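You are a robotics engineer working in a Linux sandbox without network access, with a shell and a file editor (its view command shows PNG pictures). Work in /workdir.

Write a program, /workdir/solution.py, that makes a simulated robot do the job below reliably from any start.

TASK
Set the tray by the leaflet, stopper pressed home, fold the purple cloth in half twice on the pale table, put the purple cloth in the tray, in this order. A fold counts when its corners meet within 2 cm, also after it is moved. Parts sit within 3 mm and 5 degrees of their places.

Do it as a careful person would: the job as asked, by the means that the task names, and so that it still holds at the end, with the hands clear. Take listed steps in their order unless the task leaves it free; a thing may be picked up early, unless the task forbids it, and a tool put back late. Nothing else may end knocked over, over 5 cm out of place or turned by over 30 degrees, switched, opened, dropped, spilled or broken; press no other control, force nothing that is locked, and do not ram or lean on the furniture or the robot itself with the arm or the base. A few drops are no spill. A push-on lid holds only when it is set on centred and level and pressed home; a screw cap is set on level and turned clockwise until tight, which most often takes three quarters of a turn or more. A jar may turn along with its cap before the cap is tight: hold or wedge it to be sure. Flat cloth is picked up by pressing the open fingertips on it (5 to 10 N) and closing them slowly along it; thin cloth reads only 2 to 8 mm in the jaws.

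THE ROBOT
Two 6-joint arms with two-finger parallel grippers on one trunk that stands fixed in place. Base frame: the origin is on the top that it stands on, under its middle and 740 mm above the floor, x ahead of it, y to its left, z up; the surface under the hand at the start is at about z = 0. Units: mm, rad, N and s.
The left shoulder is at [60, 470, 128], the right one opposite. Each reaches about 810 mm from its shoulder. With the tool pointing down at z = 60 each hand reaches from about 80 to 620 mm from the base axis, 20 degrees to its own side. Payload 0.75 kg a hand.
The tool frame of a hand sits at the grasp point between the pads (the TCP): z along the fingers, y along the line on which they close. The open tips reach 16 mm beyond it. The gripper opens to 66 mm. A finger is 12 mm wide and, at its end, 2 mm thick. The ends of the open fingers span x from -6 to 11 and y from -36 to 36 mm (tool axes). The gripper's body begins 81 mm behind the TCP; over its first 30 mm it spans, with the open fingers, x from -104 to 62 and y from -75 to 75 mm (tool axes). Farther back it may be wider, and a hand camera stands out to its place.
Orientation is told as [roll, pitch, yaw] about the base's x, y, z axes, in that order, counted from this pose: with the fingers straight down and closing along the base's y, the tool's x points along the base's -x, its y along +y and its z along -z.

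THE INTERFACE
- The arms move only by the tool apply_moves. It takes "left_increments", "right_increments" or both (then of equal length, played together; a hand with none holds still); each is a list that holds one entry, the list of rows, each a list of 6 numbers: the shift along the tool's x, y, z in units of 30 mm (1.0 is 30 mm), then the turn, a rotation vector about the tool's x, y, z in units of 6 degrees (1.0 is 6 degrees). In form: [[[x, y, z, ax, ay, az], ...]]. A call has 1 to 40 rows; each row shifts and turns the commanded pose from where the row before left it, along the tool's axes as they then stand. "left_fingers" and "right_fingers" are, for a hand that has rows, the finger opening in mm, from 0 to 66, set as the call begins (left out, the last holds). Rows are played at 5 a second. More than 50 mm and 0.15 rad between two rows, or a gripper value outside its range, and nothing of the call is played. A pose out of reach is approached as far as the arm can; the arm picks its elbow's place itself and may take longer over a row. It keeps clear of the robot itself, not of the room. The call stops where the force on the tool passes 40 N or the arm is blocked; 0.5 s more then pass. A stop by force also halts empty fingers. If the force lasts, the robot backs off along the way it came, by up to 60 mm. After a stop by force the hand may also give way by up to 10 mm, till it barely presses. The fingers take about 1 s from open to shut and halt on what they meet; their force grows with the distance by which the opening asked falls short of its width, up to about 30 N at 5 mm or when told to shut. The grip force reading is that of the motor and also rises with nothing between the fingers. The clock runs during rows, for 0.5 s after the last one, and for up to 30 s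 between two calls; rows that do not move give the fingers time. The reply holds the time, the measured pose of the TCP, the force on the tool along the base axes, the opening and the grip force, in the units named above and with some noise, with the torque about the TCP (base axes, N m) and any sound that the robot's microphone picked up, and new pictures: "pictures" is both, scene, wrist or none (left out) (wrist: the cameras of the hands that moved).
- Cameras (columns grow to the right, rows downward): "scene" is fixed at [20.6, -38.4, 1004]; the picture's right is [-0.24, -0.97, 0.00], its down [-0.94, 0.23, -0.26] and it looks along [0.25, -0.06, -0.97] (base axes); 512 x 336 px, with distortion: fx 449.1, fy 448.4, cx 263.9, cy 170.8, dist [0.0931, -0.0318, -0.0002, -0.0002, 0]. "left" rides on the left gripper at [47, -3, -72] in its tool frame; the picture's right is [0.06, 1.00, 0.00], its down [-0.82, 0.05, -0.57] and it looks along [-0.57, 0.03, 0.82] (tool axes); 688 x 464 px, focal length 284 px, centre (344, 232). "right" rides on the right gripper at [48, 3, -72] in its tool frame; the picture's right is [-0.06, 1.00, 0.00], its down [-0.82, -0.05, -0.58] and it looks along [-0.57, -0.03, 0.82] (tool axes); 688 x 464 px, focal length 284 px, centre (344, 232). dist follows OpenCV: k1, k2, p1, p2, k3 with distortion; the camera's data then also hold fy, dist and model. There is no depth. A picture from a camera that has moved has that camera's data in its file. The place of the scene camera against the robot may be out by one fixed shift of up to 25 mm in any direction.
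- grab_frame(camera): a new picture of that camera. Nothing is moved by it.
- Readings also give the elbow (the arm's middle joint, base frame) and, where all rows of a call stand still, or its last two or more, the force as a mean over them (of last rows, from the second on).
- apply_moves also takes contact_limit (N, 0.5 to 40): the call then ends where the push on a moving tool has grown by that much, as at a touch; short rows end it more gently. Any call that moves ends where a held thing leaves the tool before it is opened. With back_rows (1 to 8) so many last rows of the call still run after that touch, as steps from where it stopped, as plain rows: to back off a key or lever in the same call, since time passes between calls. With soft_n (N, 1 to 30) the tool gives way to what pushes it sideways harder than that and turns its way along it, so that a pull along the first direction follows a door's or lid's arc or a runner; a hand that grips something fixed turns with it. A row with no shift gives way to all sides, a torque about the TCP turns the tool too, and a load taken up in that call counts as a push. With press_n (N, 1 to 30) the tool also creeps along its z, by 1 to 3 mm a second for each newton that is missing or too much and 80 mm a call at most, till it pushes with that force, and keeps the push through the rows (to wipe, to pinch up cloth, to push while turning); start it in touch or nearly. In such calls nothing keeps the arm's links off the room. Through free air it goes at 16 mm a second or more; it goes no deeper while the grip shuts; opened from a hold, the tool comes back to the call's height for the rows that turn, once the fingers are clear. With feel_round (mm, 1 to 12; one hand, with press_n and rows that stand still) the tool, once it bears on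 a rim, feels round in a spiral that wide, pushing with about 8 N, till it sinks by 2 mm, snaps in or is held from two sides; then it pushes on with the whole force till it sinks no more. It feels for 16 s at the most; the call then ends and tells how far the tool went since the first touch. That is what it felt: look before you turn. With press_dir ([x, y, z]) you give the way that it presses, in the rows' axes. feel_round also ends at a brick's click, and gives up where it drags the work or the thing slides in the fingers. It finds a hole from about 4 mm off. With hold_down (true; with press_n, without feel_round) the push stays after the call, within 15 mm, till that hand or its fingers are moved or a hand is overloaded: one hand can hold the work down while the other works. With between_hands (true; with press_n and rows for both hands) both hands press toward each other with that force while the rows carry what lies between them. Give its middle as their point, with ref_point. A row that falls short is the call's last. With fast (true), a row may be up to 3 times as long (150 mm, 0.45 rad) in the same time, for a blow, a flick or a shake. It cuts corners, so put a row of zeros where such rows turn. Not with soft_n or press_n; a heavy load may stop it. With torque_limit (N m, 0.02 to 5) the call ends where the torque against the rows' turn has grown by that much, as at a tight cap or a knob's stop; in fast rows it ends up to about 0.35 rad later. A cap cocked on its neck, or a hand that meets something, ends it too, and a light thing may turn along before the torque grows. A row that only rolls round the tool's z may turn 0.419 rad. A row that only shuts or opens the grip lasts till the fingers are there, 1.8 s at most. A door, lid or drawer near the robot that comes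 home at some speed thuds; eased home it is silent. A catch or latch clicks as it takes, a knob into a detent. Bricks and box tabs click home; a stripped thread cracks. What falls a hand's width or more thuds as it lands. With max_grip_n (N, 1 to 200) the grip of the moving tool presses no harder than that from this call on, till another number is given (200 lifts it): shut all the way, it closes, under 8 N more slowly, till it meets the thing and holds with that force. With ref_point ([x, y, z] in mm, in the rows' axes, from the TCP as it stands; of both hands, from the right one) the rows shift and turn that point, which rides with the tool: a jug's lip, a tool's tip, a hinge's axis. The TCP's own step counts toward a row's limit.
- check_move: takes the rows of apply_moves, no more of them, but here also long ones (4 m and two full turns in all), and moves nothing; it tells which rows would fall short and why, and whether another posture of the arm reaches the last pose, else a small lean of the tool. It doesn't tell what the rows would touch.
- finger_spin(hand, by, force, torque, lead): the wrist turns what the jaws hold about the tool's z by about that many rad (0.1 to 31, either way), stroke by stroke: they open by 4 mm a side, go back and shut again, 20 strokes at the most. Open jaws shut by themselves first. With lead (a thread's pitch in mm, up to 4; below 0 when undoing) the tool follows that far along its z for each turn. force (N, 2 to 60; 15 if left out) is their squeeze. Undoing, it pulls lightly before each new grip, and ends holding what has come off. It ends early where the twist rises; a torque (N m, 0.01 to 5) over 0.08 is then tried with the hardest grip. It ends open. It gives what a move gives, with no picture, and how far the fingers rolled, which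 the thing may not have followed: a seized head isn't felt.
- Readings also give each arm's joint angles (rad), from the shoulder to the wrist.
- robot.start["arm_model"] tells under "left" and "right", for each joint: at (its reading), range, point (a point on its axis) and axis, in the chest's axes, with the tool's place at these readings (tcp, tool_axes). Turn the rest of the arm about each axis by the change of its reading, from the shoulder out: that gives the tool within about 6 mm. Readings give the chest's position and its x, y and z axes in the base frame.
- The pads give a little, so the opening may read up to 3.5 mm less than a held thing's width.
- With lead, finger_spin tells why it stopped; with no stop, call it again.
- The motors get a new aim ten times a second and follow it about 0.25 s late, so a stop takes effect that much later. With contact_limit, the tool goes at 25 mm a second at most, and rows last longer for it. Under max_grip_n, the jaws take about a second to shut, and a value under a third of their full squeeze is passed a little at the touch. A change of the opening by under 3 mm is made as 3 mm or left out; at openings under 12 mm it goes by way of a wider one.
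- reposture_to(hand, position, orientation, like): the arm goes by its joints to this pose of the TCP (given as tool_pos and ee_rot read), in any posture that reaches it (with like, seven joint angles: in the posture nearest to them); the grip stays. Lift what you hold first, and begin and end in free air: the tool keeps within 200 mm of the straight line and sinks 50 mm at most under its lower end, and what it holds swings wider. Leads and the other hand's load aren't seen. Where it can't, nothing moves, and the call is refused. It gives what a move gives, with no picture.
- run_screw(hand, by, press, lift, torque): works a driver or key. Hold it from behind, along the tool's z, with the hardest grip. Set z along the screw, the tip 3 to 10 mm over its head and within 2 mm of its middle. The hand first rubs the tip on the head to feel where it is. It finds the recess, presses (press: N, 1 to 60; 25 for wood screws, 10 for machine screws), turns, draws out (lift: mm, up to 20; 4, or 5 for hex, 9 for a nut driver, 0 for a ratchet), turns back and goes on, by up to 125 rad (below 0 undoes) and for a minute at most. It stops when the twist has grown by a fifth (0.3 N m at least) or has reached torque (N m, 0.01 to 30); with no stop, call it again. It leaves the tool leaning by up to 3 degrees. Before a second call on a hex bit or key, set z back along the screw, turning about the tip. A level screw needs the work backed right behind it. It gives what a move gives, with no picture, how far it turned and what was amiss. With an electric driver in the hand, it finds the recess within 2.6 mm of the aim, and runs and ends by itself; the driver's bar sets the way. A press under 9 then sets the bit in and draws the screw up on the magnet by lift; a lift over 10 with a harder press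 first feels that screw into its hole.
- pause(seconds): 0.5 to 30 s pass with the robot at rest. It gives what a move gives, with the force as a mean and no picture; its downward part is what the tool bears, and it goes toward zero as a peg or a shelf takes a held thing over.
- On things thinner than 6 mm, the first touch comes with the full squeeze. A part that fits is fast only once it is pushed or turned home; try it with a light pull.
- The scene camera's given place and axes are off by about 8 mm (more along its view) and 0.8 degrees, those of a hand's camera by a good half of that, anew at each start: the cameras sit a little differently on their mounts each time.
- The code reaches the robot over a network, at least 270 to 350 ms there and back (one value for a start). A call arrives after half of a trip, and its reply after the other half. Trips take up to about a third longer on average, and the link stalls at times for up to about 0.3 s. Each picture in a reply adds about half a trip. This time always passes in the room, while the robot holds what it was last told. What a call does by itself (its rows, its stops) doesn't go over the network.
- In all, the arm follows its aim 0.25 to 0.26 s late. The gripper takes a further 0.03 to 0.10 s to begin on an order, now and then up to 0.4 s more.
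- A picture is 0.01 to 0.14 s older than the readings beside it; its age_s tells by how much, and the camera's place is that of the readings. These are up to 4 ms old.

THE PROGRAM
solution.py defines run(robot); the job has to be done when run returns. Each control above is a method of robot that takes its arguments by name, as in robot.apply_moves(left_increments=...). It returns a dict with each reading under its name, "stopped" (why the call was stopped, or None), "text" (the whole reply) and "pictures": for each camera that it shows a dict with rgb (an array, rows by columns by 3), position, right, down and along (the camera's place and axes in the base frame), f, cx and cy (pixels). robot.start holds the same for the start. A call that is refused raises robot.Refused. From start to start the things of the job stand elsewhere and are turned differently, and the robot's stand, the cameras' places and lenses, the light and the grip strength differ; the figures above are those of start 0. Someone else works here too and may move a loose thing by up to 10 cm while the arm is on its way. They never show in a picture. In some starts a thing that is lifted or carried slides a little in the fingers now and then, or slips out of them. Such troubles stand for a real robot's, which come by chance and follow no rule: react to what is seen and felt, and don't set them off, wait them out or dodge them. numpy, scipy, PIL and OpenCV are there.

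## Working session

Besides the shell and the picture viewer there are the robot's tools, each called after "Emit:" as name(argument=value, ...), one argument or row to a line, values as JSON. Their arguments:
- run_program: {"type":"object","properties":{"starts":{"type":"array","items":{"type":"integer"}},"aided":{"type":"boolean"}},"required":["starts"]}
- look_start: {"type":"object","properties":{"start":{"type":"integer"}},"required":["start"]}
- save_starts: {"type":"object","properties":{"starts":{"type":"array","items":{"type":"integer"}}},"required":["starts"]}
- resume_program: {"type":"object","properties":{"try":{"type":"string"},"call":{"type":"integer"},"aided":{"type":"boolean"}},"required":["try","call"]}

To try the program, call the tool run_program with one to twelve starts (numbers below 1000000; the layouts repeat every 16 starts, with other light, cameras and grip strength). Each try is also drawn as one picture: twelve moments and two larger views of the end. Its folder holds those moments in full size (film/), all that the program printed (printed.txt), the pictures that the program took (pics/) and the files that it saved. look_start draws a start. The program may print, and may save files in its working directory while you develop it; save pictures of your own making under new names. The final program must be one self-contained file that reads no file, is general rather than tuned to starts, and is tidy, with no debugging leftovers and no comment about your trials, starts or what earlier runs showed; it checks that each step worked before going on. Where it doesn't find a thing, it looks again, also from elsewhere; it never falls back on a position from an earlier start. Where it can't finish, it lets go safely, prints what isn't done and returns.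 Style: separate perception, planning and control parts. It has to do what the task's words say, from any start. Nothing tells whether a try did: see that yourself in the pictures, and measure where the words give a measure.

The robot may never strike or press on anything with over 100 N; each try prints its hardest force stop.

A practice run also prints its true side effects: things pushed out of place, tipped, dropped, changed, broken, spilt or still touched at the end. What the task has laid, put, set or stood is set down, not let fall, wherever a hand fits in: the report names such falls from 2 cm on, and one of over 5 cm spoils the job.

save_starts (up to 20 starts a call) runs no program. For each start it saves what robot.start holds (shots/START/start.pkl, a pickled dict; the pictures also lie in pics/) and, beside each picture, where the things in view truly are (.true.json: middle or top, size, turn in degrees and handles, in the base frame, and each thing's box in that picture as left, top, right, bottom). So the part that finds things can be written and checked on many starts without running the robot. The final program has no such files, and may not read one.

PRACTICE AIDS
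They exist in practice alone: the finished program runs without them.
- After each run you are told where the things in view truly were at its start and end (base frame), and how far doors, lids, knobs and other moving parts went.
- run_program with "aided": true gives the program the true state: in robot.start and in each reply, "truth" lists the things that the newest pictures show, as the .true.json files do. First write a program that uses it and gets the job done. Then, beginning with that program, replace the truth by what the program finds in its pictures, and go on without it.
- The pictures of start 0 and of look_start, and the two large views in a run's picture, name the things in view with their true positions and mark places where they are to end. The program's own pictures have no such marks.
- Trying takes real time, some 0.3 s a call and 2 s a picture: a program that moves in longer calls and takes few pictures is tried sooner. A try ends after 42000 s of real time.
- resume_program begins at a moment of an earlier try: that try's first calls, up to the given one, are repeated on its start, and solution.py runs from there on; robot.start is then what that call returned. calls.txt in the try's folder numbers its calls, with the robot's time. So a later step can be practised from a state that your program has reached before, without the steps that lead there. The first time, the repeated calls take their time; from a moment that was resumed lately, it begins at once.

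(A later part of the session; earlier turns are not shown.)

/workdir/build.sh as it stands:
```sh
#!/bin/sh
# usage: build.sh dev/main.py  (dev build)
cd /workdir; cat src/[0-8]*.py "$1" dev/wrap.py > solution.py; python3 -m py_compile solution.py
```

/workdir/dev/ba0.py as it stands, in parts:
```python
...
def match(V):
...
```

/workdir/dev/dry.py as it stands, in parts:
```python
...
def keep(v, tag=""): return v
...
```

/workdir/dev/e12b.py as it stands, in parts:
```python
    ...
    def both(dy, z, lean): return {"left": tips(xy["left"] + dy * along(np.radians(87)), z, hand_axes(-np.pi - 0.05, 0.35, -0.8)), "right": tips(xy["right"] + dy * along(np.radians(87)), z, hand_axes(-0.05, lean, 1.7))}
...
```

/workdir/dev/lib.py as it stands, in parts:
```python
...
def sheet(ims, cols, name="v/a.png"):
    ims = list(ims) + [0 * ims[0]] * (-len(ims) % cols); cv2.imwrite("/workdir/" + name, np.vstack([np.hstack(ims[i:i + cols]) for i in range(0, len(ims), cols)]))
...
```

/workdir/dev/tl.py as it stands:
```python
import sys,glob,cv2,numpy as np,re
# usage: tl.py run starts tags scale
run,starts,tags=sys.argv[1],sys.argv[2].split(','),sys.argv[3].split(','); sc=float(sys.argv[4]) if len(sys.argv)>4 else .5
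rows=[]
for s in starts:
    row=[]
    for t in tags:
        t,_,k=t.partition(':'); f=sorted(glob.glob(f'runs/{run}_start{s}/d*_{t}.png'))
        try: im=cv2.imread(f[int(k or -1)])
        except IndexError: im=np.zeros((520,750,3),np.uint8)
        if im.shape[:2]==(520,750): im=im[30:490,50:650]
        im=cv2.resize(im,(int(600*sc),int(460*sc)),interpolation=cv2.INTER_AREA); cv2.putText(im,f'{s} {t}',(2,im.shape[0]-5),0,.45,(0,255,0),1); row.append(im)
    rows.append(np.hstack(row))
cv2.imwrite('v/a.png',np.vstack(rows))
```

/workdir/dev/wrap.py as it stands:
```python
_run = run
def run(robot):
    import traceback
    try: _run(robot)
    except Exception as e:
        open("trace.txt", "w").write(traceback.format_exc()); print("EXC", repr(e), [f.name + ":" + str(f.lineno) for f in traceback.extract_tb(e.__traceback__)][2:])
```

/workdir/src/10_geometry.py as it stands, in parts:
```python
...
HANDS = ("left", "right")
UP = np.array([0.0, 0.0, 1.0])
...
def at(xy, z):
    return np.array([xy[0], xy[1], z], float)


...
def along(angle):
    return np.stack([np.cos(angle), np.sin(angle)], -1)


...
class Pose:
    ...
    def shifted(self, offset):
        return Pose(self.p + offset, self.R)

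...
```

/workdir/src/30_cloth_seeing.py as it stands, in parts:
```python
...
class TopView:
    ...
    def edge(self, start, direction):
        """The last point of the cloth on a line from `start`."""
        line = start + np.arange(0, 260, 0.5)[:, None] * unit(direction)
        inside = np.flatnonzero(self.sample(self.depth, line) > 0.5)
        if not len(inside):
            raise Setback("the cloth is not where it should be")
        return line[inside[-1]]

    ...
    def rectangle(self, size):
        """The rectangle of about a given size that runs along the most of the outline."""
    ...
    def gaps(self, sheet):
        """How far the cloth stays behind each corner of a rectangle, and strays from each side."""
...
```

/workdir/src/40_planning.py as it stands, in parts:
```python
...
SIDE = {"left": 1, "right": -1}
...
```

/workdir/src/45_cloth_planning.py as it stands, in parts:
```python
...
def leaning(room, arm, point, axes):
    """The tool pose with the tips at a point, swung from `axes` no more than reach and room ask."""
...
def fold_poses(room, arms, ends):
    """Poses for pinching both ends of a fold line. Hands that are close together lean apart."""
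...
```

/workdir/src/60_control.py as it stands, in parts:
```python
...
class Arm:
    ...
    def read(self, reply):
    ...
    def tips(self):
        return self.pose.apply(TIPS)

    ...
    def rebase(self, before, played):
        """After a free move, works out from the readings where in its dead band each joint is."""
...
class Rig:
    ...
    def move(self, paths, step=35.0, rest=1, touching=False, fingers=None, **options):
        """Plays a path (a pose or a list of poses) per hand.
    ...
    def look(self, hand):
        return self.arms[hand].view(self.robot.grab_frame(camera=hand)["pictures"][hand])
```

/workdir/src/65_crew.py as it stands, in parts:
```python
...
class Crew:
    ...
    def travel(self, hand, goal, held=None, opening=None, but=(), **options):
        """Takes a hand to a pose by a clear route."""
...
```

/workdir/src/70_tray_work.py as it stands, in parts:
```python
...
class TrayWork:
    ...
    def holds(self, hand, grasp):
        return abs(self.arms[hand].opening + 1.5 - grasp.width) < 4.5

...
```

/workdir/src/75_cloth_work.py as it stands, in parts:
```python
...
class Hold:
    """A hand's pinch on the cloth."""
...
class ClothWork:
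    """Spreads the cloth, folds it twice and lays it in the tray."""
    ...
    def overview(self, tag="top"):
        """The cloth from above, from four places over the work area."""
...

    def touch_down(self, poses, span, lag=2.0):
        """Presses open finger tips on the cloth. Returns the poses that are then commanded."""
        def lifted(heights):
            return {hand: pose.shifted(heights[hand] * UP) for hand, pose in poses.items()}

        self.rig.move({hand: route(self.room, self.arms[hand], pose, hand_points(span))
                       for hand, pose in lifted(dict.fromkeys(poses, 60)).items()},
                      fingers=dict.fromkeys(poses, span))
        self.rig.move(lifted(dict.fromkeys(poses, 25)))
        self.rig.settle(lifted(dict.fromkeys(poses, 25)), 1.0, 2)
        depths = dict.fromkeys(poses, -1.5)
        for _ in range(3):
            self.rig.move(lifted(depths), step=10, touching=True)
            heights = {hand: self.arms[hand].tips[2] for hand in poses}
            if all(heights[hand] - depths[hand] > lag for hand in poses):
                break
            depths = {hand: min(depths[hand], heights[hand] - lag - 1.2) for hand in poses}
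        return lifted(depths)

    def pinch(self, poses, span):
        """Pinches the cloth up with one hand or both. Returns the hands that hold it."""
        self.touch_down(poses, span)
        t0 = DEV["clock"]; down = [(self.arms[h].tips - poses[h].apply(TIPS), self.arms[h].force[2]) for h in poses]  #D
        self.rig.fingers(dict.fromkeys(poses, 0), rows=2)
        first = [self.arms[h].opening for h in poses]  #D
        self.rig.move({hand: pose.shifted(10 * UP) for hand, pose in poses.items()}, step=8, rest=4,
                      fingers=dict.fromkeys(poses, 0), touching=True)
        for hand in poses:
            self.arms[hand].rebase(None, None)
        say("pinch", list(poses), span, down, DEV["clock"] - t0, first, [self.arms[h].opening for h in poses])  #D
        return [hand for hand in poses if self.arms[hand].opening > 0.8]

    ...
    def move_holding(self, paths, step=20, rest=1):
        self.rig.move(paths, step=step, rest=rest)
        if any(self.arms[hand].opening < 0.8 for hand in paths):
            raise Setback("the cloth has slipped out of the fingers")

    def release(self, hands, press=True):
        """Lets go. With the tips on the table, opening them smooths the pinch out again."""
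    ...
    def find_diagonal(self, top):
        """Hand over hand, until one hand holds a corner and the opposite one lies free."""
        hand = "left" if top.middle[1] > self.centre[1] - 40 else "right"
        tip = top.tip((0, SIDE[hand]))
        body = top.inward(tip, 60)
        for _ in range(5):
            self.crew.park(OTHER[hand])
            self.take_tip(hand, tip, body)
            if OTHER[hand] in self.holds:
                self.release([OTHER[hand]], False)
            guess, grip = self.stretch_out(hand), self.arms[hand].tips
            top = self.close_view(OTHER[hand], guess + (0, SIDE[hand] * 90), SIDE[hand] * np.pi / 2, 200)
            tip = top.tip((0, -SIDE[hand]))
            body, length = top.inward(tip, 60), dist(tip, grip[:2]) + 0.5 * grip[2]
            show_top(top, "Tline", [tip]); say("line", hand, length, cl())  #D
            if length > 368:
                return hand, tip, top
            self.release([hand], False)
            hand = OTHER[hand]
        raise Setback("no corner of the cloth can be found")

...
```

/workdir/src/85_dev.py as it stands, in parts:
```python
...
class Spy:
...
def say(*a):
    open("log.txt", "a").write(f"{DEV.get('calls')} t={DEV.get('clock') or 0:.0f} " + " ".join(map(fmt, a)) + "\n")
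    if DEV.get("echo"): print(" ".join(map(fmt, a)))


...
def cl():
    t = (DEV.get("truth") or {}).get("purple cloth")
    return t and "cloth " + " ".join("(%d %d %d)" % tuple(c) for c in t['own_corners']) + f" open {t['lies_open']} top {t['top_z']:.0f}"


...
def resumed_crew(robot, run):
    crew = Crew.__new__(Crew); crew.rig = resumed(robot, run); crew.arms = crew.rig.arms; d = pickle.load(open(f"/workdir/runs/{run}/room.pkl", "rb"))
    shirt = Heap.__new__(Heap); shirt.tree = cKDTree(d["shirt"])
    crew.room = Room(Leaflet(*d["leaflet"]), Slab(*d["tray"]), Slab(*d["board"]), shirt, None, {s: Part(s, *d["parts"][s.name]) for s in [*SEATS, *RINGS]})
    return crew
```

View /workdir/v/a.png

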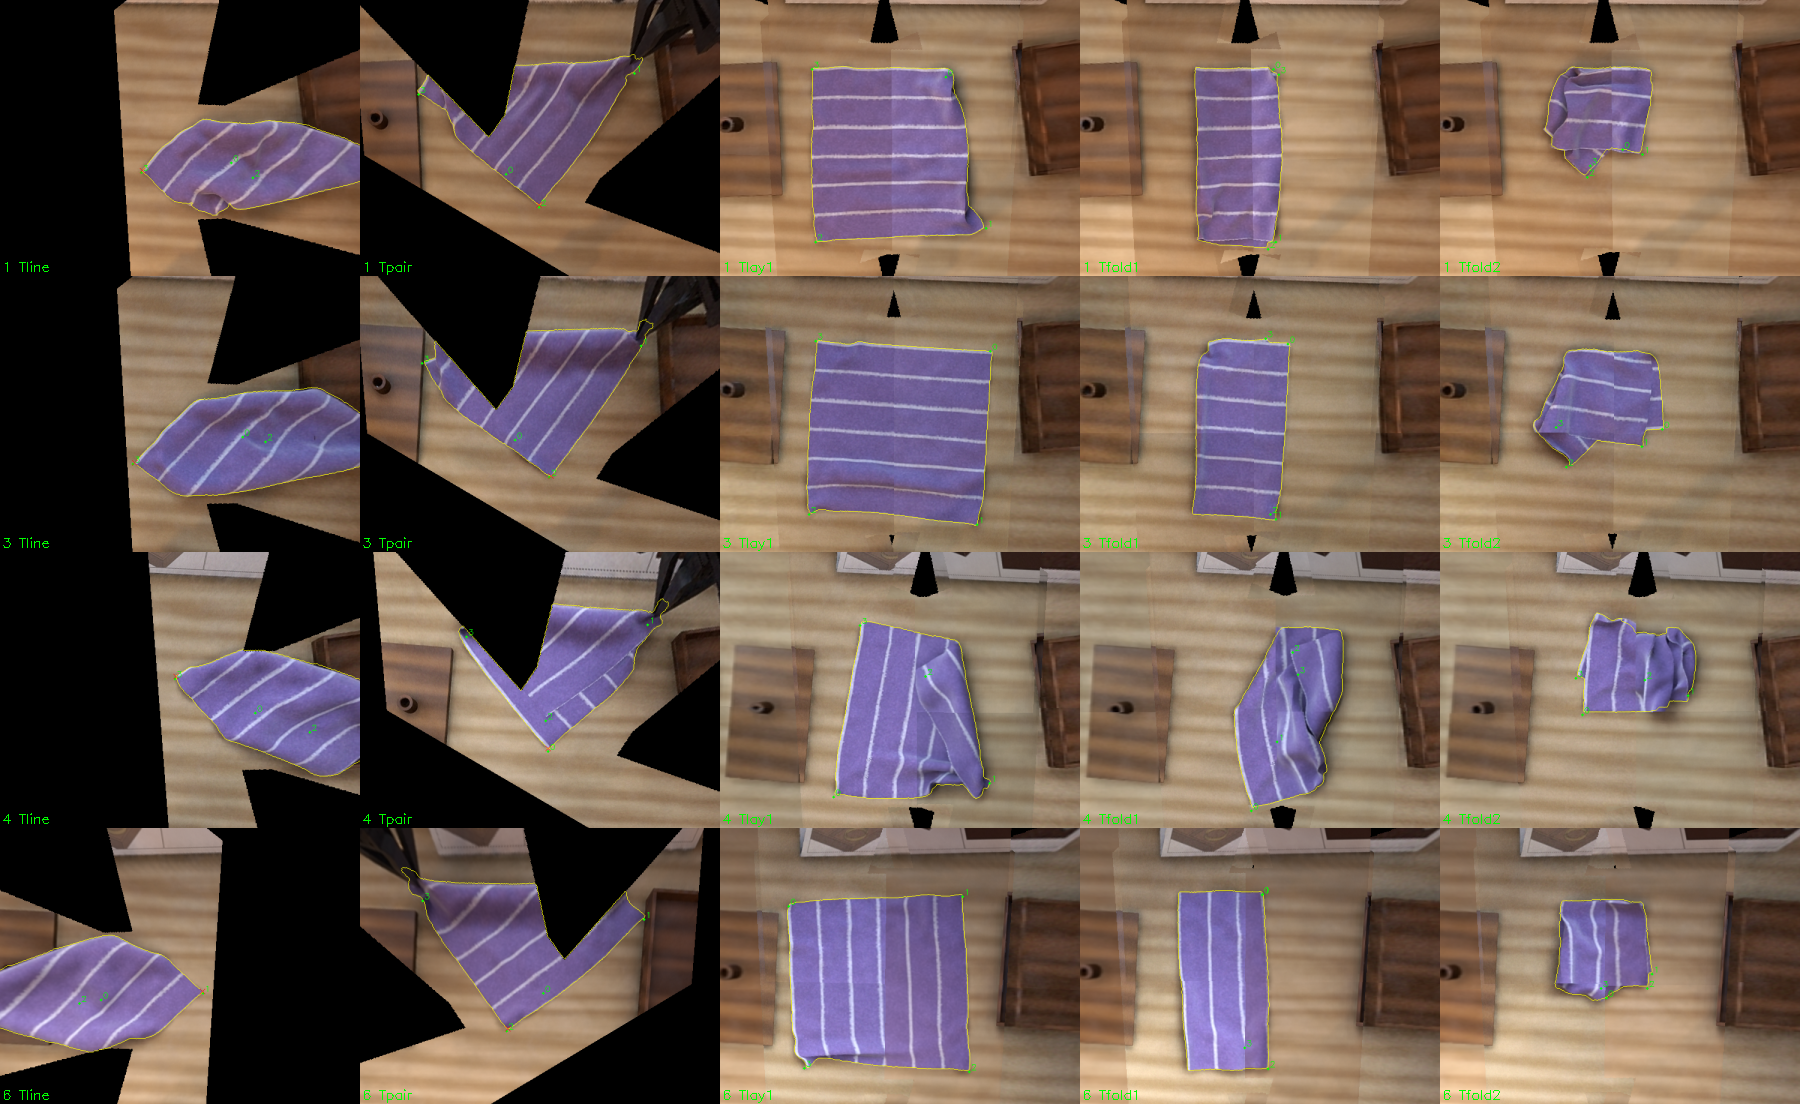

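```bash
cd /workdir; python3 dev/tl.py 033 9,10,13,14 Tline,Tpair,Tlay1,Tfold1,Tfold2 .6; for s in 3 9 14; do echo "== $s"; grep -A100 "overview lay1" runs/033_start$s/log.txt | grep -v -E "confirm|sheet" | cut -c1-200; done
```

```text
== 3
193 t=481 overview lay1 0.998 cloth (404 -171 1) (115 -149 8) (132 131 8) (421 120 1) open 0.96 top 14
201 t=506 pinch (left right) 44 (([1.9 -1.5 2.2] 21.7) ([0.5 2.0 3.2] 11)) 8.1 (4.3 5.9) (2 1.8)
202 t=511 hung cloth (422 -95 33) (129 -93 36) (132 -72 42) (420 -93 41) open 0.12 top 183
204 t=516 laid cloth (417 -51 1) (122 -29 6) (131 -20 1) (425 -13 1) open 0.48 top 24
210 t=530 overview fold1 0.514 cloth (416 -67 1) (124 -47 7) (132 -38 1) (425 -30 1) open 0.51 top 16
218 t=560 pinch (left right) 50 (([1.0 -1.7 2.7] 9.5) ([0.5 2.2 4.3] 10.9)) 7.9 (1.6 2.9) (1.6 2)
219 t=564 hung cloth (223 -84 49) (219 -48 23) (231 39 1) (260 72 1) open 0.13 top 186
221 t=570 laid cloth (294 -90 1) (263 -58 1) (230 66 9) (291 88 1) open 0.33 top 42
227 t=586 overview fold2 0.35 cloth (274 -91 2) (245 -57 1) (211 69 7) (277 86 1) open 0.34 top 36
== 9
278 t=604 overview lay1 1 cloth (416 -134 1) (131 -125 5) (132 158 4) (420 160 9) open 0.96 top 9
289 t=628 pinch (left right) 44 (([0.0 -0.2 2.4] -2) ([-0.2 0.6 -0.3] -0.2)) 3.8 (0 0) (0 0)
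297 t=644 pinch (left right) 48 (([0.7 -0.5 -1.0] 3.3) ([0.4 -1.1 1.6] 1)) 8 (2 0) (2 0)
304 t=655 pinch (right) 52 (([0.3 2.1 2.0] 2.9)) 3.7 (0) (0)
313 t=668 pinch (right) 56 (([0.2 0.8 -1.5] 1.9)) 4 (0) (0)
== 14
277 t=664 overview lay1 0.985 cloth (391 -187 1) (106 -159 6) (127 125 10) (414 106 8) open 0.96 top 10
287 t=691 pinch (left right) 44 (([0.5 -1.4 3.7] 13.8) ([0.7 0.2 1.5] 11.4)) 8 (2.9 2.2) (2.2 2.2)
288 t=696 hung cloth (408 -107 19) (117 -102 40) (114 -82 40) (398 -96 18) open 0.11 top 182
290 t=702 laid cloth (404 -56 2) (111 -30 7) (106 -25 2) (399 -55 1) open 0.49 top 22
296 t=716 overview fold1 0.509 cloth (400 -70 1) (112 -44 7) (106 -39 1) (396 -68 1) open 0.51 top 11
306 t=748 pinch (left right) 50 (([0.8 -1.5 3.3] 12.5) ([1.6 2.6 3.7] 5.9)) 7.8 (3.4 4.6) (3.4 4.3)
307 t=752 hung cloth (220 -79 36) (200 -80 42) (211 -80 35) (213 -76 37) open 0.07 top 185
309 t=758 laid cloth (273 -71 1) (266 -67 8) (263 -67 4) (266 -63 3) open 0.24 top 24
315 t=774 overview fold2 0.261 cloth (252 -70 1) (245 -67 9) (242 -66 4) (245 -62 3) open 0.26 top 14
```

View /workdir/v/a.png

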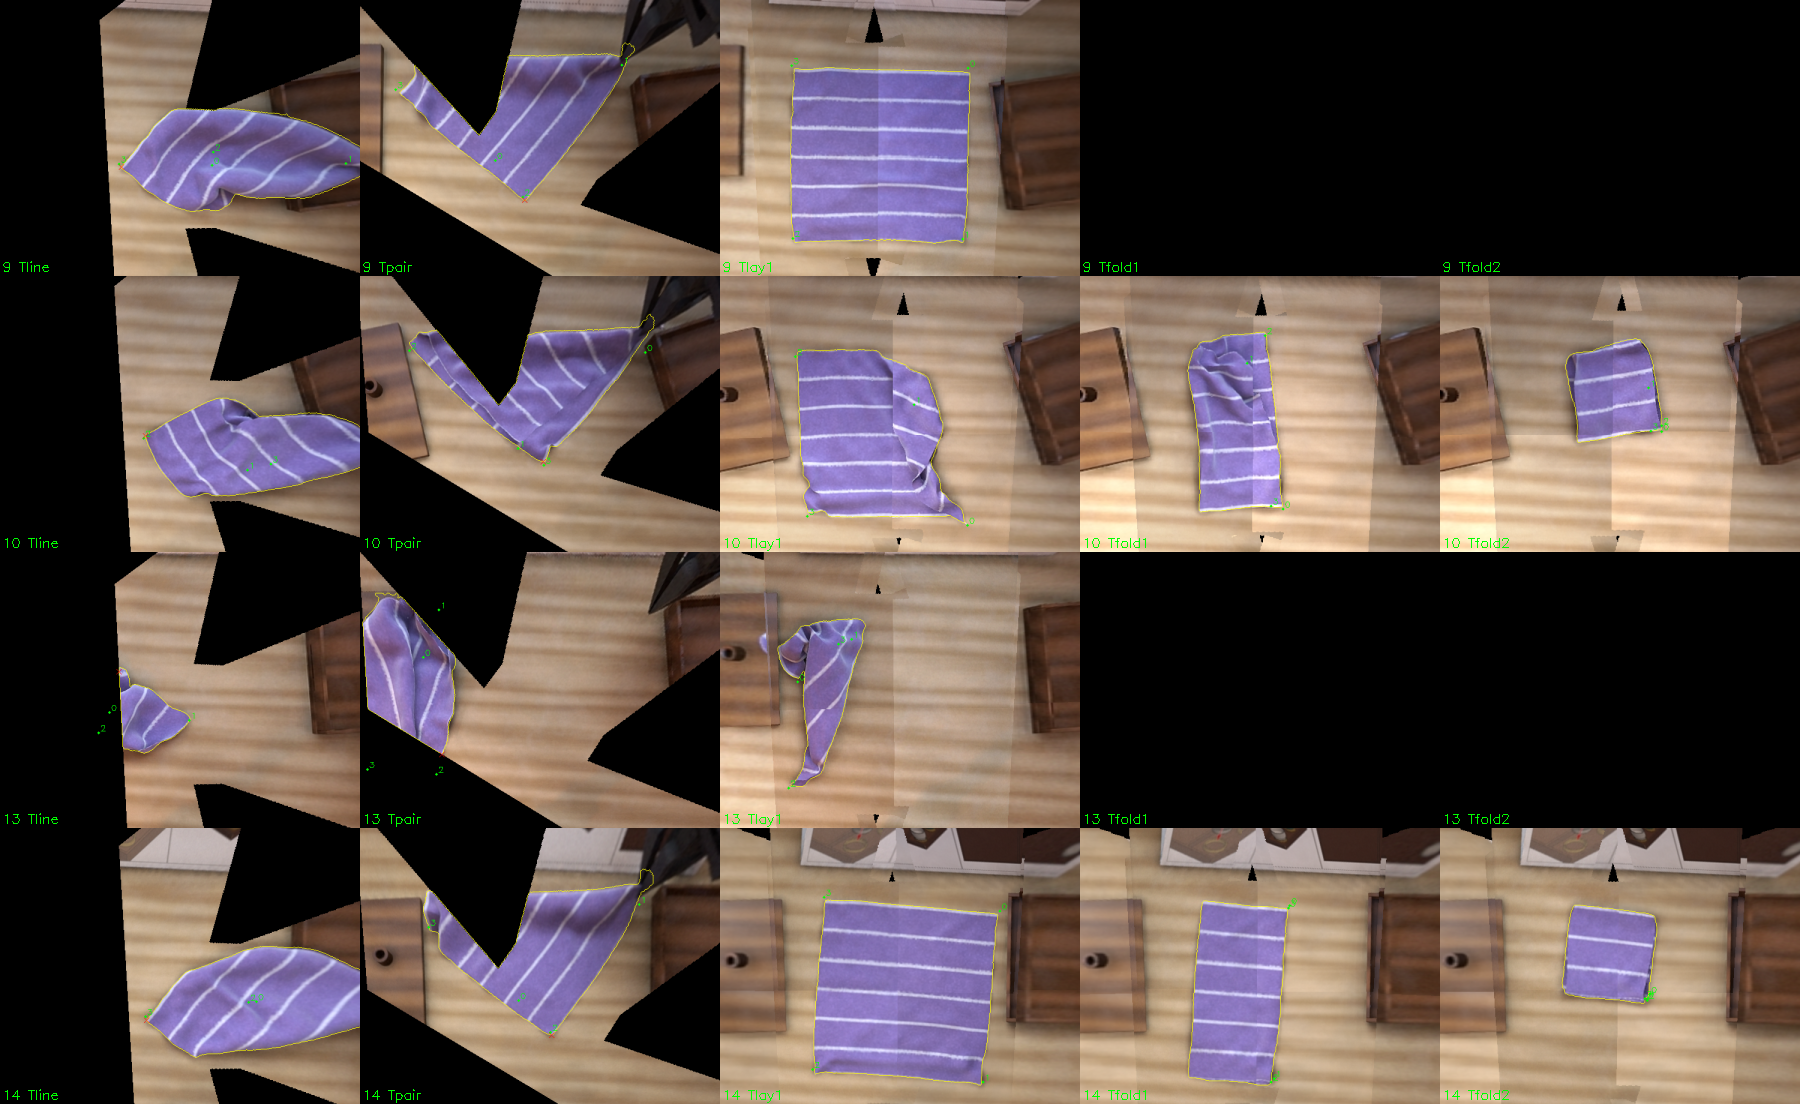

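```bash
cd /workdir; python3 - <<'E'
import cv2,glob,numpy as np
def g(s,t,k=-1): return cv2.imread(sorted(glob.glob(f'runs/033_start{s}/d*_{t}*.png'))[k])
ims=[g(3,'fold1_left',1),g(3,'fold1_right',1),g(3,'fold2_left',0),g(14,'fold2_left',0),g(14,'fold2_right',0),g(14,'fold1_right',0)]
ims=[cv2.resize(i[20:280,190:510],None,fx=1.9,fy=1.9,interpolation=cv2.INTER_CUBIC) for i in ims]
cv2.imwrite('v/a.png',np.vstack([np.hstack(ims[:3]),np.hstack(ims[3:])]))
E
grep -A9 "overview start" runs/033_start13/log.txt | cut -c1-170; grep -B3 -A3 "passed its" runs/033_start6/log.txt | cut -c1-200;  grep -B8 -A4 "SETBACK" runs/033_start14/log.txt | cut -c1-170; grep -B3 -A6 "SETBACK" runs/033_start1/log.txt | cut -c1-170
```

```text
131 t=297 overview start 0.233 cloth (383 25 1) (370 -79 1) (313 38 23) (337 105 1) open 0.24 top 67
140 t=316 pinch (left) 40 (([-0.6 -0.8 0.5] 3.4)) 4.2 (1.8) (1.8)
143 t=333 line left 350 cloth (261 98 3) (251 -28 19) (229 117 6) (248 329 39) open 0.34 top 55
155 t=359   [stop] stopped in row 4 (right hand): the held thing left the tool; the commanded pose is now the measured one ()
155 t=359 pinch (right) 40 (([-0.1 0.2 -0.4] 7.4)) 7.9 (1.8) (0.9)
158 t=376 line right 412 cloth (262 97 4) (249 -36 4) (228 115 3) (238 324 2) open 0.36 top 48
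165 t=393 pinch (left) 40 (([-0.4 -1.5 0.1] 15.1)) 8.1 (3.6) (2.1)
166 t=398 hung cloth (308 189 162) (294 112 227) (229 172 36) (263 265 33) open 0.16 top 297
170 t=412 pair cloth (354 174 7) (433 148 1) (159 152 3) (167 267 1) open 0.42 top 51
176 t=427 pinch (left) 40 (([-0.1 0.2 1.2] 15.6)) 4.4 (1.8) (1.8)
73 t=180 held [0.6 -0.1 -0.6] [-1.4 -0.0 0.0] 0.646
77 t=186 lowered [0.6 -0.6 -0.0] [-0.1 -0.1 10.4] 22.9
83 t=196 check stopper [338 -444 83] tilt 0 sup 0.72 | err [2.8 -0.1 0.4] 0 [0.2 0.1 1.3]
89 t=205   [stop] stopped in row 4 (right hand): the force on the tool passed its limit at 40 N (the readings are from after the stop); the commanded pose is now the measured one ()
89 t=205   [snd] heard: snap
89 t=205 pressed [1.9 0.5 -0.6] [-1.8 0.3 26.0] 0.645 True
93 t=214 check stopper [338 -444 83] tilt 0 sup 0.72 | err [2.6 0.2 2.0] 0 [0.0 0.4 1.0]
99 t=216 check stopper [357 -453 85] tilt 0 sup 0.75 | err [-4.9 4.4 2.5] 0 [0.1 0.5 2.1]
107 t=229   [snd] heard: snap
107 t=229 pressed [4.7 -0.3 -2.1] [-2.9 -0.2 28.5] -0.117 True
111 t=238 check stopper [357 -452 84] tilt 0 sup 0.73 | err [-4.6 4.6 3.1] 0 [0.4 0.8 0.7]
111 t=238 plan bowl (right -0.942 57.5 False 1.31 [0.0 0.2 -1.0] [260 -450 29.0] 0)
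112 t=244 seen right bowl [286 98 21.3] tilt 0 sup 0.71 | err [-4.7 4.0 0.3] 0 last 0.708
120 t=256 gripped [0.5 1.0 1.2] 54.8 33
121 t=258   [stop] stopped in row 4 (right hand): the held thing left the tool; the commanded pose is now the measured one ()
121 t=258 SETBACK a move was cut short: stopped in row 4 (right hand): the held thing left the tool; the commanded pose is now the measured one
132 t=293 found bowl [290 141 26.0] tilt 71 sup 0.68 | err [-6.4 1.2 -1.0] 71
132 t=293 plan bowl (left -1.72 57.5 False -1.62 [-0.0 -0.7 -0.7] [130 40 21.0] 0)
136 t=317 seen left bowl [289 140 26.1] tilt 70 sup 0.66 | err [-7.1 -0.2 -0.9] 71 last 0.625
140 t=324 gripped [1.0 -1.6 1.2] 56.2 32.6
141 t=326 held [-6.0 2.0 -0.2] [20.9 0.0 19.1] 0.396
141 t=326 SETBACK there is no room to put the bowl down
154 t=367 found bowl [295 122 20.5] tilt 0 sup 0.70 | err [-5.3 0.0 -0.5] 0
154 t=367 plan bowl (right -1.49 57.5 False 1.31 [0.1 0.4 -0.9] [260 -451 29.0] 0)
158 t=387 seen right bowl [296 126 21.4] tilt 0 sup 0.73 | err [-4.2 4.0 0.4] 0 last 0.695
165 t=396 take failed [-1.5 -1.0 -6.7] 66
9 t=28 found stopper [322 240 22.0] tilt 1 sup 0.71 | err [1.1 1.0 1.0] 0
9 t=28 found bowl [332 75 23.1] tilt 1 sup 0.46 | err [2.0 1.3 2.1] 0
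9 t=28 plan flask (right -2.04 21 False 1.05 [0.2 0.3 -0.9] [425 -463 44] 0)
10 t=52 SETBACK the left hand cannot pinch at [414.   0.]
20 t=86 found flask [451 27.1 36] tilt 0 sup 0.71 | err [1.8 2.1 -0.0] 0
20 t=86 found stopper [322 239 21.5] tilt 3 sup 0.71 | err [1.3 0.5 0.5] 0
20 t=86 found bowl [331 75 29.3] tilt 75 sup 0.37 | err [1.1 1.4 8.3] 0
37 t=157 found flask [453 26.2 35] tilt 1 sup 0.75 | err [4.2 1.2 -1.3] 0
37 t=157 found stopper [322 240 22.0] tilt 1 sup 0.70 | err [1.3 0.9 1.0] 0
37 t=157 found bowl [332 76 22.1] tilt 1 sup 0.67 | err [1.9 1.6 1.1] 0
```

View /workdir/v/a.png

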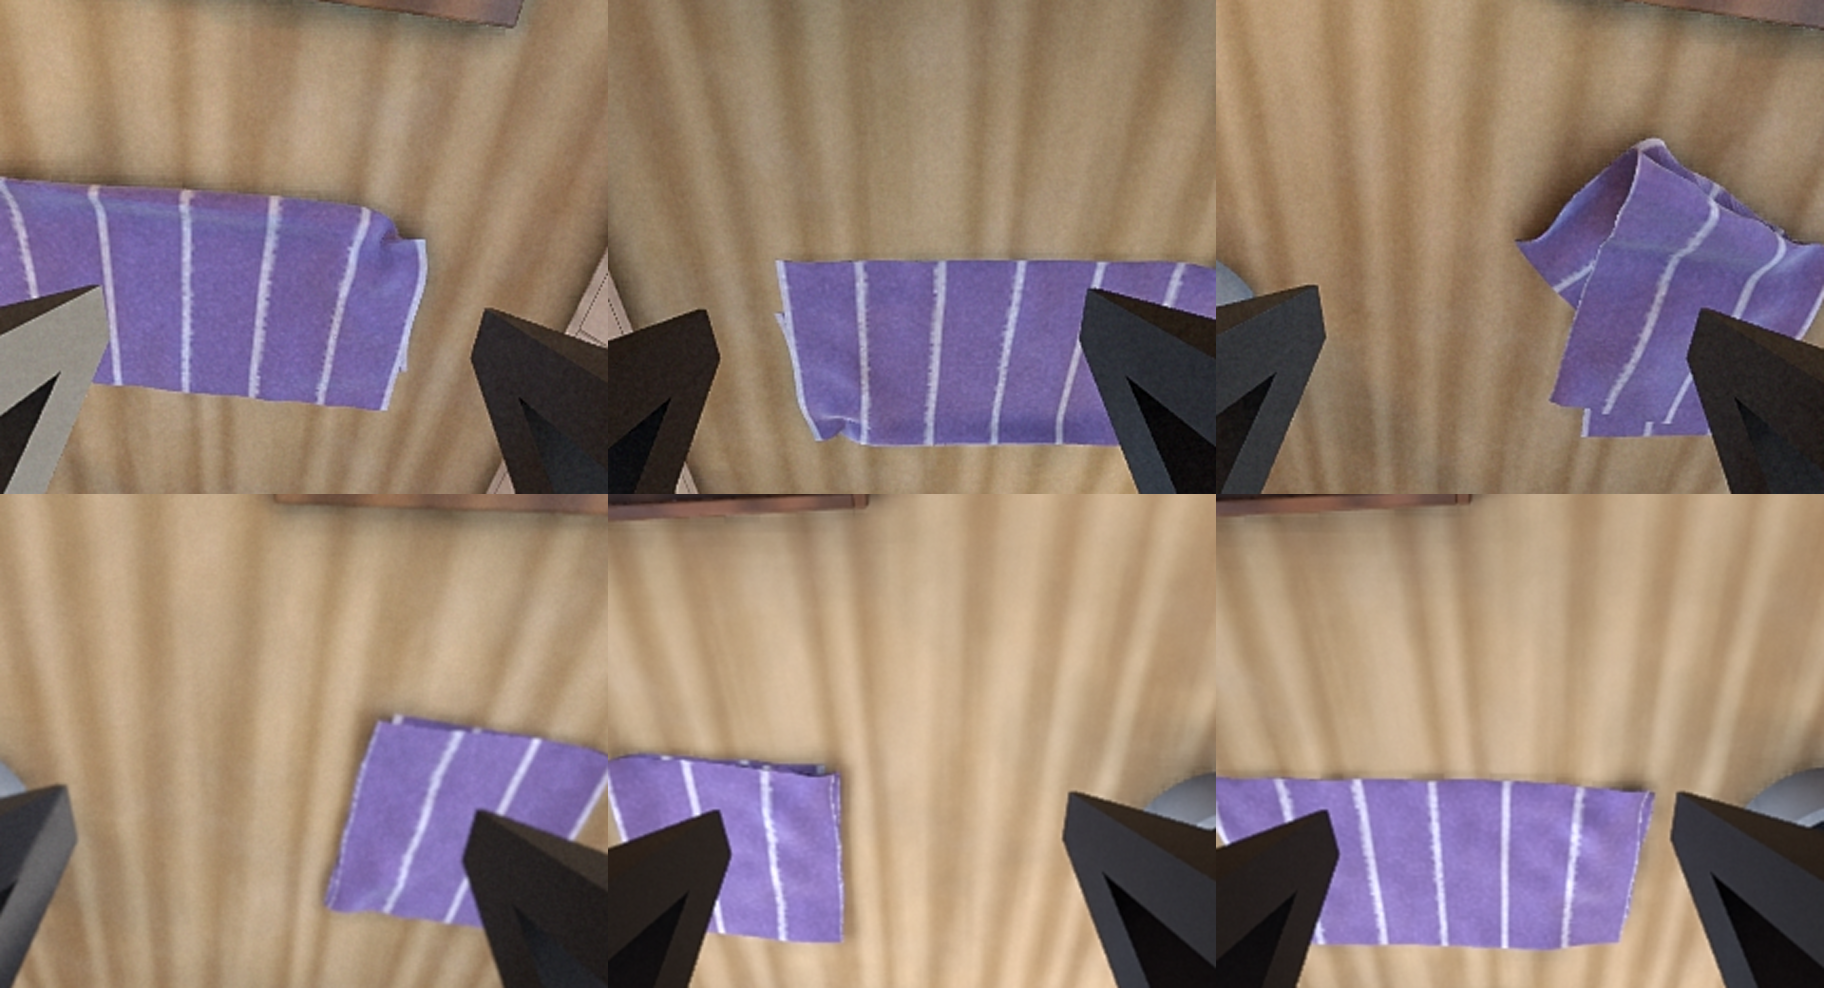

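```bash
cd /workdir
cat > dev/pst.py <<'E'
import re,glob,sys,numpy as np
R=[]
for f in sorted(sum([glob.glob(f'runs/{r}_*/log.txt') for r in sys.argv[1:]],[])):
    for l in open(f):
        m=re.match(r'\d+ t=\d+ pinch \((.*?)\) (\d+) \((.*)\) ([\d.]+) \((.*?)\) \((.*?)\)',l)
        if not m: continue
        hs=m[1].split(); d=re.findall(r'\[(\S+) (\S+) (\S+)\] ([-\d.e]+)',m[3])
        for h,dd,a,b in zip(hs,d,m[5].split(),m[6].split()): R.append((float(dd[3]),float(dd[2]),int(m[2]),float(m[4]),float(a),float(b),len(hs)))
R=np.array(R)
for lo,hi in ((-9,3),(3,6),(6,9),(9,12),(12,15),(15,40)):
    r=R[(R[:,0]>=lo)&(R[:,0]<hi)]; print(lo,hi,len(r),'ok %.2f'%np.mean(r[:,5]>1),'slow %.2f'%np.mean(r[:,3]>6), 'height %.1f'%r[:,1].mean())
for sp in np.unique(R[:,2]): r=R[R[:,2]==sp]; print(sp,len(r),'ok %.2f'%np.mean(r[:,5]>1))
print(np.sort(R[:,5]).round(1).tolist())
E
python3 dev/pst.py 030 031 032 033; python3 - <<'E'
import cv2,glob,numpy as np
rows=[]
for s in (1,6,3,9,14):
    f=sorted(glob.glob(f'runs/033_start{s}/d*_aim.png')+glob.glob(f'runs/033_start{s}/d*_Tline.png')); k=max(i for i,n in enumerate(f) if 'Tline' in n)
    rows.append(np.vstack([cv2.resize(cv2.imread(f[j]),(330,330)) for j in (k-1,k+1)]))
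cv2.imwrite('v/a.png',np.hstack(rows))
E
```

```text
-9 3 15 ok 0.47 slow 0.40 height 1.0
3 6 14 ok 0.86 slow 0.79 height 1.5
6 9 24 ok 0.92 slow 0.83 height 1.5
9 12 32 ok 0.88 slow 0.81 height 2.3
12 15 24 ok 0.88 slow 0.92 height 2.2
15 40 7 ok 1.00 slow 0.71 height 2.2
40.0 73 ok 0.81
44.0 27 ok 0.93
48.0 2 ok 0.50
50.0 12 ok 1.00
52.0 1 ok 0.00
56.0 1 ok 0.00
[0.0, 0.0, 0.0, 0.0, 0.0, 0.0, 0.0, 0.0, 0.0, 0.0, 0.0, 0.0, 0.0, 0.0, 0.0, 0.0, 0.2, 0.8, 0.9, 1.3, 1.4, 1.4, 1.4, 1.4, 1.5, 1.5, 1.6, 1.6, 1.6, 1.7, 1.7, 1.7, 1.7, 1.7, 1.7, 1.8, 1.8, 1.8, 1.8, 1.8, 1.8, 1.8, 1.8, 1.8, 1.8, 1.8, 1.8, 1.8, 1.8, 1.9, 1.9, 1.9, 1.9, 2.0, 2.0, 2.0, 2.0, 2.0, 2.0, 2.0, 2.0, 2.0, 2.0, 2.1, 2.1, 2.1, 2.1, 2.1, 2.1, 2.2, 2.2, 2.2, 2.2, 2.2, 2.2, 2.2, 2.2, 2.2, 2.2, 2.2, 2.2, 2.2, 2.2, 2.2, 2.2, 2.3, 2.3, 2.3, 2.3, 2.3, 2.3, 2.3, 2.3, 2.3, 2.3, 2.3, 2.3, 2.3, 2.4, 2.5, 2.5, 2.5, 2.6, 2.7, 2.7, 2.8, 3.1, 3.3, 3.4, 3.4, 3.9, 4.0, 4.3, 6.2, 7.0, 23.0]
```

View /workdir/v/a.png

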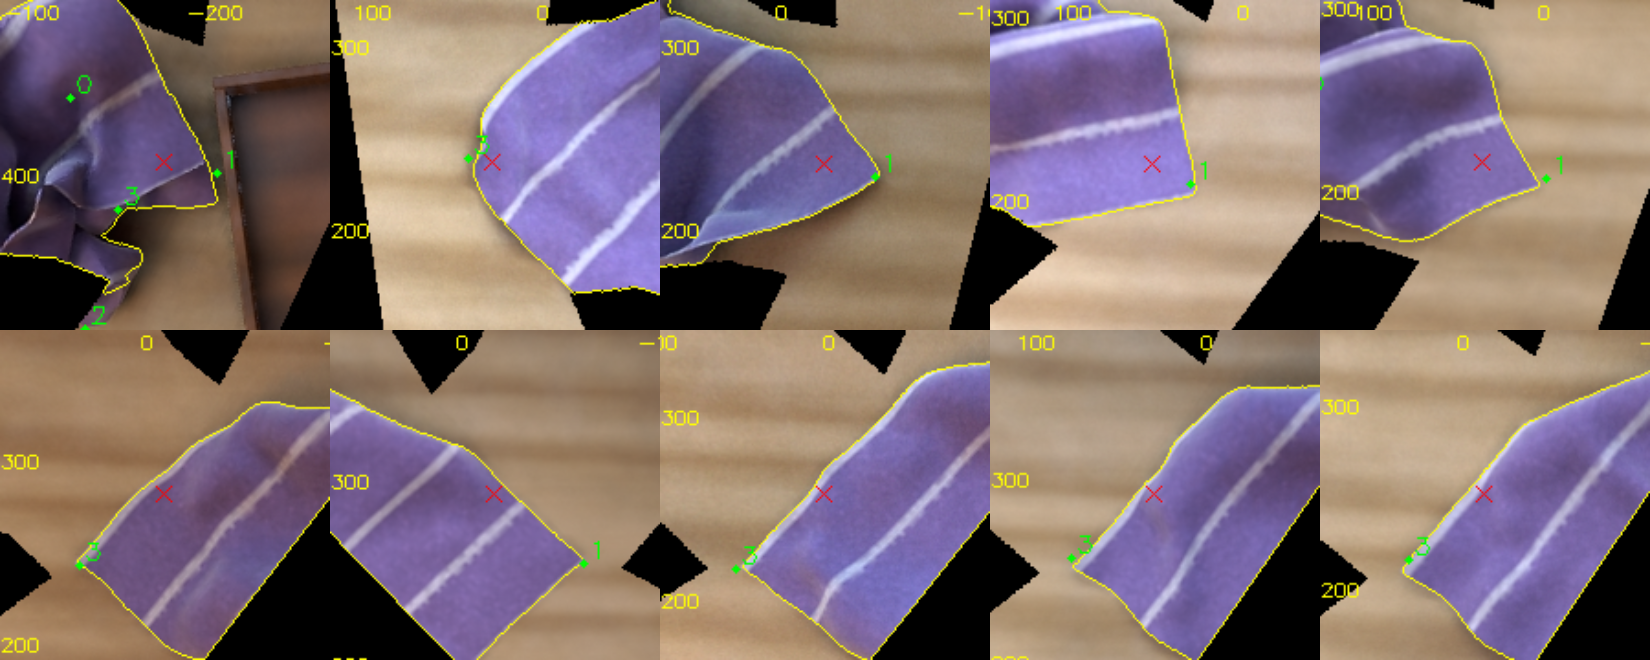

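```bash
cd /workdir; python3 - <<'E'
p='/workdir/src/75_cloth_work.py'; s=open(p).read()
s=s.replace('''        for _ in range(3):
            self.rig.move(lifted(depths), step=10, touching=True)
            heights = {hand: self.arms[hand].tips[2] for hand in poses}
            if all(heights[hand] - depths[hand] > lag for hand in poses):
                break
            depths = {hand: min(depths[hand], heights[hand] - lag - 1.2) for hand in poses}
        return lifted(depths)
''','''        for _ in range(5):
            self.rig.move(lifted(depths), step=10, touching=True)
            lags = {hand: self.arms[hand].tips[2] - depths[hand] for hand in poses}
            light = [hand for hand in poses
                     if lags[hand] < 2 or lags[hand] < 5.5 and self.arms[hand].force[2] < force]
            if not light:
                break
            for hand in light:
                depths[hand] -= max(3.2 - lags[hand], 1.5)
        return lifted(depths)
''').replace("def touch_down(self, poses, span, lag=2.0):","def touch_down(self, poses, span, force=6.0):")
s=s.replace("def pinch(self, poses, span):","def pinch(self, poses, span, force=6.0):").replace("        self.touch_down(poses, span)\n","        self.touch_down(poses, span, force)\n")
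s=s.replace('''        self.rig.move({hand: pose.shifted(10 * UP) for hand, pose in poses.items()}, step=8, rest=4,
                      fingers=dict.fromkeys(poses, 0), touching=True)
        for hand in poses:
            self.arms[hand].rebase(None, None)
''','''        for _ in range(3):
            if not self.rig.move({hand: pose.shifted(10 * UP) for hand, pose in poses.items()}, step=8,
                                 rest=4, fingers=dict.fromkeys(poses, 0), touching=True):
                break
        for hand in poses:
            self.arms[hand].rebase(None, None)
''')
s=s.replace("self.arms[hand].opening > 0.8]","self.arms[hand].opening > 1.0]").replace("self.arms[hand].opening < 0.8 for","self.arms[hand].opening < 1.0 for")
open(p,'w').write(s)
E
cat > dev/x1.py <<'E'
def state(robot, runs):
    c = robot.start["clock"]; key = min(runs, key=lambda k: abs(k - c)); run, job = runs[key]
    robot = Spy(robot); crew = resumed_crew(robot, run); job(crew, ClothWork(crew))
def measure(cw, tag, size):
    top = cw.overview(tag); r = top.rectangle(size); say("sheet", r.centre, np.array(r.size[:2]), np.degrees(r.yaw), r.support, *top.gaps(r)); return top, r
def prepare(cw, top, sheet, axis, way, span, inset=10):
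    line = along(sheet.yaw + axis * np.pi / 2)
    ends = dict(zip(HANDS, sorted((top.edge(sheet.centre, s * line) - s * inset * line for s in (1, -1)), key=lambda e: -e @ (np.sin(way), np.cos(way)))))
    poses = fold_poses(cw.room, cw.arms, ends)
    for hand, pose in poses.items(): cw.crew.travel(hand, pose.shifted((0, SIDE[hand] * 110, 90)), opening=span)
    cw.rig.move({hand: pose.shifted(60 * UP) for hand, pose in poses.items()})
    return ends, poses
E
cat > dev/x3.py <<'E'
def landing(crew, cw):
    top, r = measure(cw, "a", (288, 290)); ends, poses = prepare(cw, top, r, 0, np.pi / 2, 44)
    empty = list(HANDS)
    for sp in (44, 48, 52, 56):
        for h in cw.pinch({h: poses[h] for h in empty}, sp): empty.remove(h); cw.holds[h] = Hold(0, 0, sp)
        if not empty: break
    mid = np.mean(list(ends.values()), 0)
    def go(pts, step=15, rest=1): cw.move_holding({h: [leaning(cw.room, cw.arms[h], at(ends[h] + (0, dy - mid[1]), z), poses[h].R) for dy, z in pts] for h in HANDS}, step, rest)
    def pics(tag):
        for h in HANDS: keep(cw.rig.look(h), tag)
        say(tag, cl(), [cw.arms[h].tips for h in HANDS])
    go([(mid[1], 50), (mid[1], 175)], 20, 8); pics("hung")
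    for k, (w, path) in enumerate([(1, [(-95, 165), (-95, 140), (-20, 87), (95, 8)]), (-1, [(-95, 165), (-95, 140), (-20, 87), (95, 8)]),
              (1, [(-50, 165), (-50, 140), (95, 8)]), (-1, [(-50, 165), (-50, 140), (95, 8)]),
              (1, [(-110, 165), (-110, 140), (-20, 110), (95, 8)]), (-1, [(-110, 165), (-110, 140), (-20, 110), (95, 8)]), (1, [(-110, 165), (-110, 140), (-20, 110), (95, 8)])]):
        P = [(w * dy - 10, z) for dy, z in path]
        go(P[:1], 20, 6); pics("up%d" % k)
        go(P[1:3]); 
        if len(P) > 3: pics("mid%d" % k); go(P[3:])
        say("laid", k, cl())
        if k < 6: go([(P[-1][0] - w * 100, 120), (P[-1][0] - w * 120, 170)], 20)
    cw.release(HANDS); measure(cw, "b", (288, 147))
def layers(crew, cw):
    top, r = measure(cw, "a", (288, 147)); ends, poses = prepare(cw, top, r, 1, 0.0, 50)
    for sp, f in ((50, 6), (62, 6), (40, 6), (50, 14), (62, 14), (66, 3), (56, 6), (66, 10)):
        cw.pinch(poses, sp, f); say("  up", cl())
        for h in HANDS: keep(cw.rig.look(h), "held%d" % sp); cw.holds[h] = Hold(0, 0, sp)
        cw.release(HANDS); say("  open", cl())
def run(robot): state(robot, {604: ("033_start9", landing), 716: ("033_start14", layers)})
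E
cat dev/x1.py dev/x3.py > /tmp/m.py; ./build.sh /tmp/m.py
```

```text
(no output)
```

Emit:
resume_program(
  try="033_start9",
  call=278,
  aided=true,
)

```text
start 9: the program ran to its end; ended at 742 s after 71 calls; force stops 0; side effects: none; picture: runs/034_start9/film.png
truly, at the start (base frame, mm): compress tray middle [312.0, -330.0, 11.0], turned -82.0 degrees; teal flask middle [441.0, 89.0, 36.0], turned -48.0 degrees; dipping bowl middle [367.0, 196.0, 21.0], turned 93.0 degrees; cork stopper middle [361.0, 308.0, 21.0], turned -90.0 degrees; purple cloth middle [333.0, 76.0, 19.0], its own corners [[352.0, 116.0, 1.0], [363.0, -17.0, 1.0], [349.0, 108.0, 25.0], [283.0, 172.0, 2.0]], 22% lying open; pale table top [335.0, -10.0, 0.0], turned -90.0 degrees; tray top [306.0, -286.0, 8.0], turned -82.0 degrees; small board middle [351.0, 308.0, 10.0], turned -90.0 degrees; leaflet middle [617.0, -13.0, 133.0], turned -93.0 degrees; yellow t-shirt middle [324.0, 495.0, 35.0], its own corners (two of the hem, then the upper outer ends) [[263.0, 493.0, 2.0], [320.0, 498.0, 1.0], [357.0, 402.0, 1.0], [280.0, 566.0, 1.0]], the middle of its top edge [407.0, 481.0, 2.0], 19% lying open
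truly, at the end (base frame, mm): compress tray middle [312.0, -330.0, 11.0], turned -82.0 degrees; teal flask middle [379.0, -424.0, 44.0], turned -180.0 degrees; dipping bowl middle [283.0, -437.0, 29.0], turned -15.0 degrees; cork stopper middle [379.0, -424.0, 81.0], turned 135.0 degrees; purple cloth middle [275.0, 21.0, 2.0], its own corners [[425.0, -46.0, 2.0], [134.0, -56.0, 1.0], [130.0, -46.0, 1.0], [421.0, -43.0, 1.0]], 51% lying open; pale table top [335.0, -10.0, 0.0], turned -90.0 degrees; tray top [306.0, -286.0, 8.0], turned -82.0 degrees; small board middle [350.0, 308.0, 10.0], turned -90.0 degrees; leaflet middle [617.0, -13.0, 133.0], turned -93.0 degrees; yellow t-shirt middle [324.0, 495.0, 35.0], its own corners (two of the hem, then the upper outer ends) [[263.0, 493.0, 2.0], [320.0, 498.0, 1.0], [357.0, 402.0, 1.0], [280.0, 566.0, 1.0]], the middle of its top edge [407.0, 481.0, 2.0], 19% lying open
```

Emit:
resume_program(
  try="033_start14",
  call=296,
  aided=true,
)

```text
start 14: the program ran to its end; ended at 905 s after 106 calls; force stops 0; side effects: none; picture: runs/035_start14/film.png
truly, at the start (base frame, mm): compress tray middle [312.0, -353.0, 11.0], turned -91.0 degrees; teal flask middle [415.0, 35.0, 36.0], turned -99.0 degrees; dipping bowl middle [291.0, 94.0, 21.0], turned -151.0 degrees; cork stopper middle [314.0, 234.0, 21.0], turned -88.0 degrees; purple cloth middle [311.0, -47.0, 20.0], its own corners [[336.0, -8.0, 2.0], [360.0, -130.0, 1.0], [275.0, -9.0, 20.0], [278.0, 52.0, 1.0]], 25% lying open; pale table top [285.0, -60.0, 0.0], turned -90.0 degrees; tray top [313.0, -308.0, 8.0], turned -91.0 degrees; small board middle [304.0, 233.0, 10.0], turned -88.0 degrees; leaflet middle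 [558.0, -69.0, 133.0], turned -93.0 degrees; yellow t-shirt middle [273.0, 445.0, 35.0], its own corners (two of the hem, then the upper outer ends) [[212.0, 443.0, 2.0], [270.0, 448.0, 1.0], [307.0, 352.0, 1.0], [230.0, 516.0, 1.0]], the middle of its top edge [357.0, 431.0, 2.0], 19% lying open
truly, at the end (base frame, mm): compress tray middle [312.0, -353.0, 11.0], turned -91.0 degrees; teal flask middle [362.0, -456.0, 44.0], turned -145.0 degrees; dipping bowl middle [265.0, -454.0, 29.0], turned -164.0 degrees; cork stopper middle [362.0, -456.0, 81.0], turned 165.0 degrees; purple cloth middle [267.0, 21.0, 17.0], its own corners [[319.0, -29.0, 1.0], [197.0, -19.0, 4.0], [193.0, -18.0, 1.0], [324.0, -18.0, 1.0]], 16% lying open; pale table top [285.0, -60.0, 0.0], turned -90.0 degrees; tray top [313.0, -308.0, 8.0], turned -91.0 degrees; small board middle [304.0, 233.0, 10.0], turned -88.0 degrees; leaflet middle [558.0, -69.0, 133.0], turned -93.0 degrees; yellow t-shirt middle [273.0, 445.0, 35.0], its own corners (two of the hem, then the upper outer ends) [[212.0, 443.0, 2.0], [270.0, 448.0, 1.0], [307.0, 352.0, 1.0], [230.0, 516.0, 1.0]], the middle of its top edge [357.0, 431.0, 2.0], 19% lying open
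```

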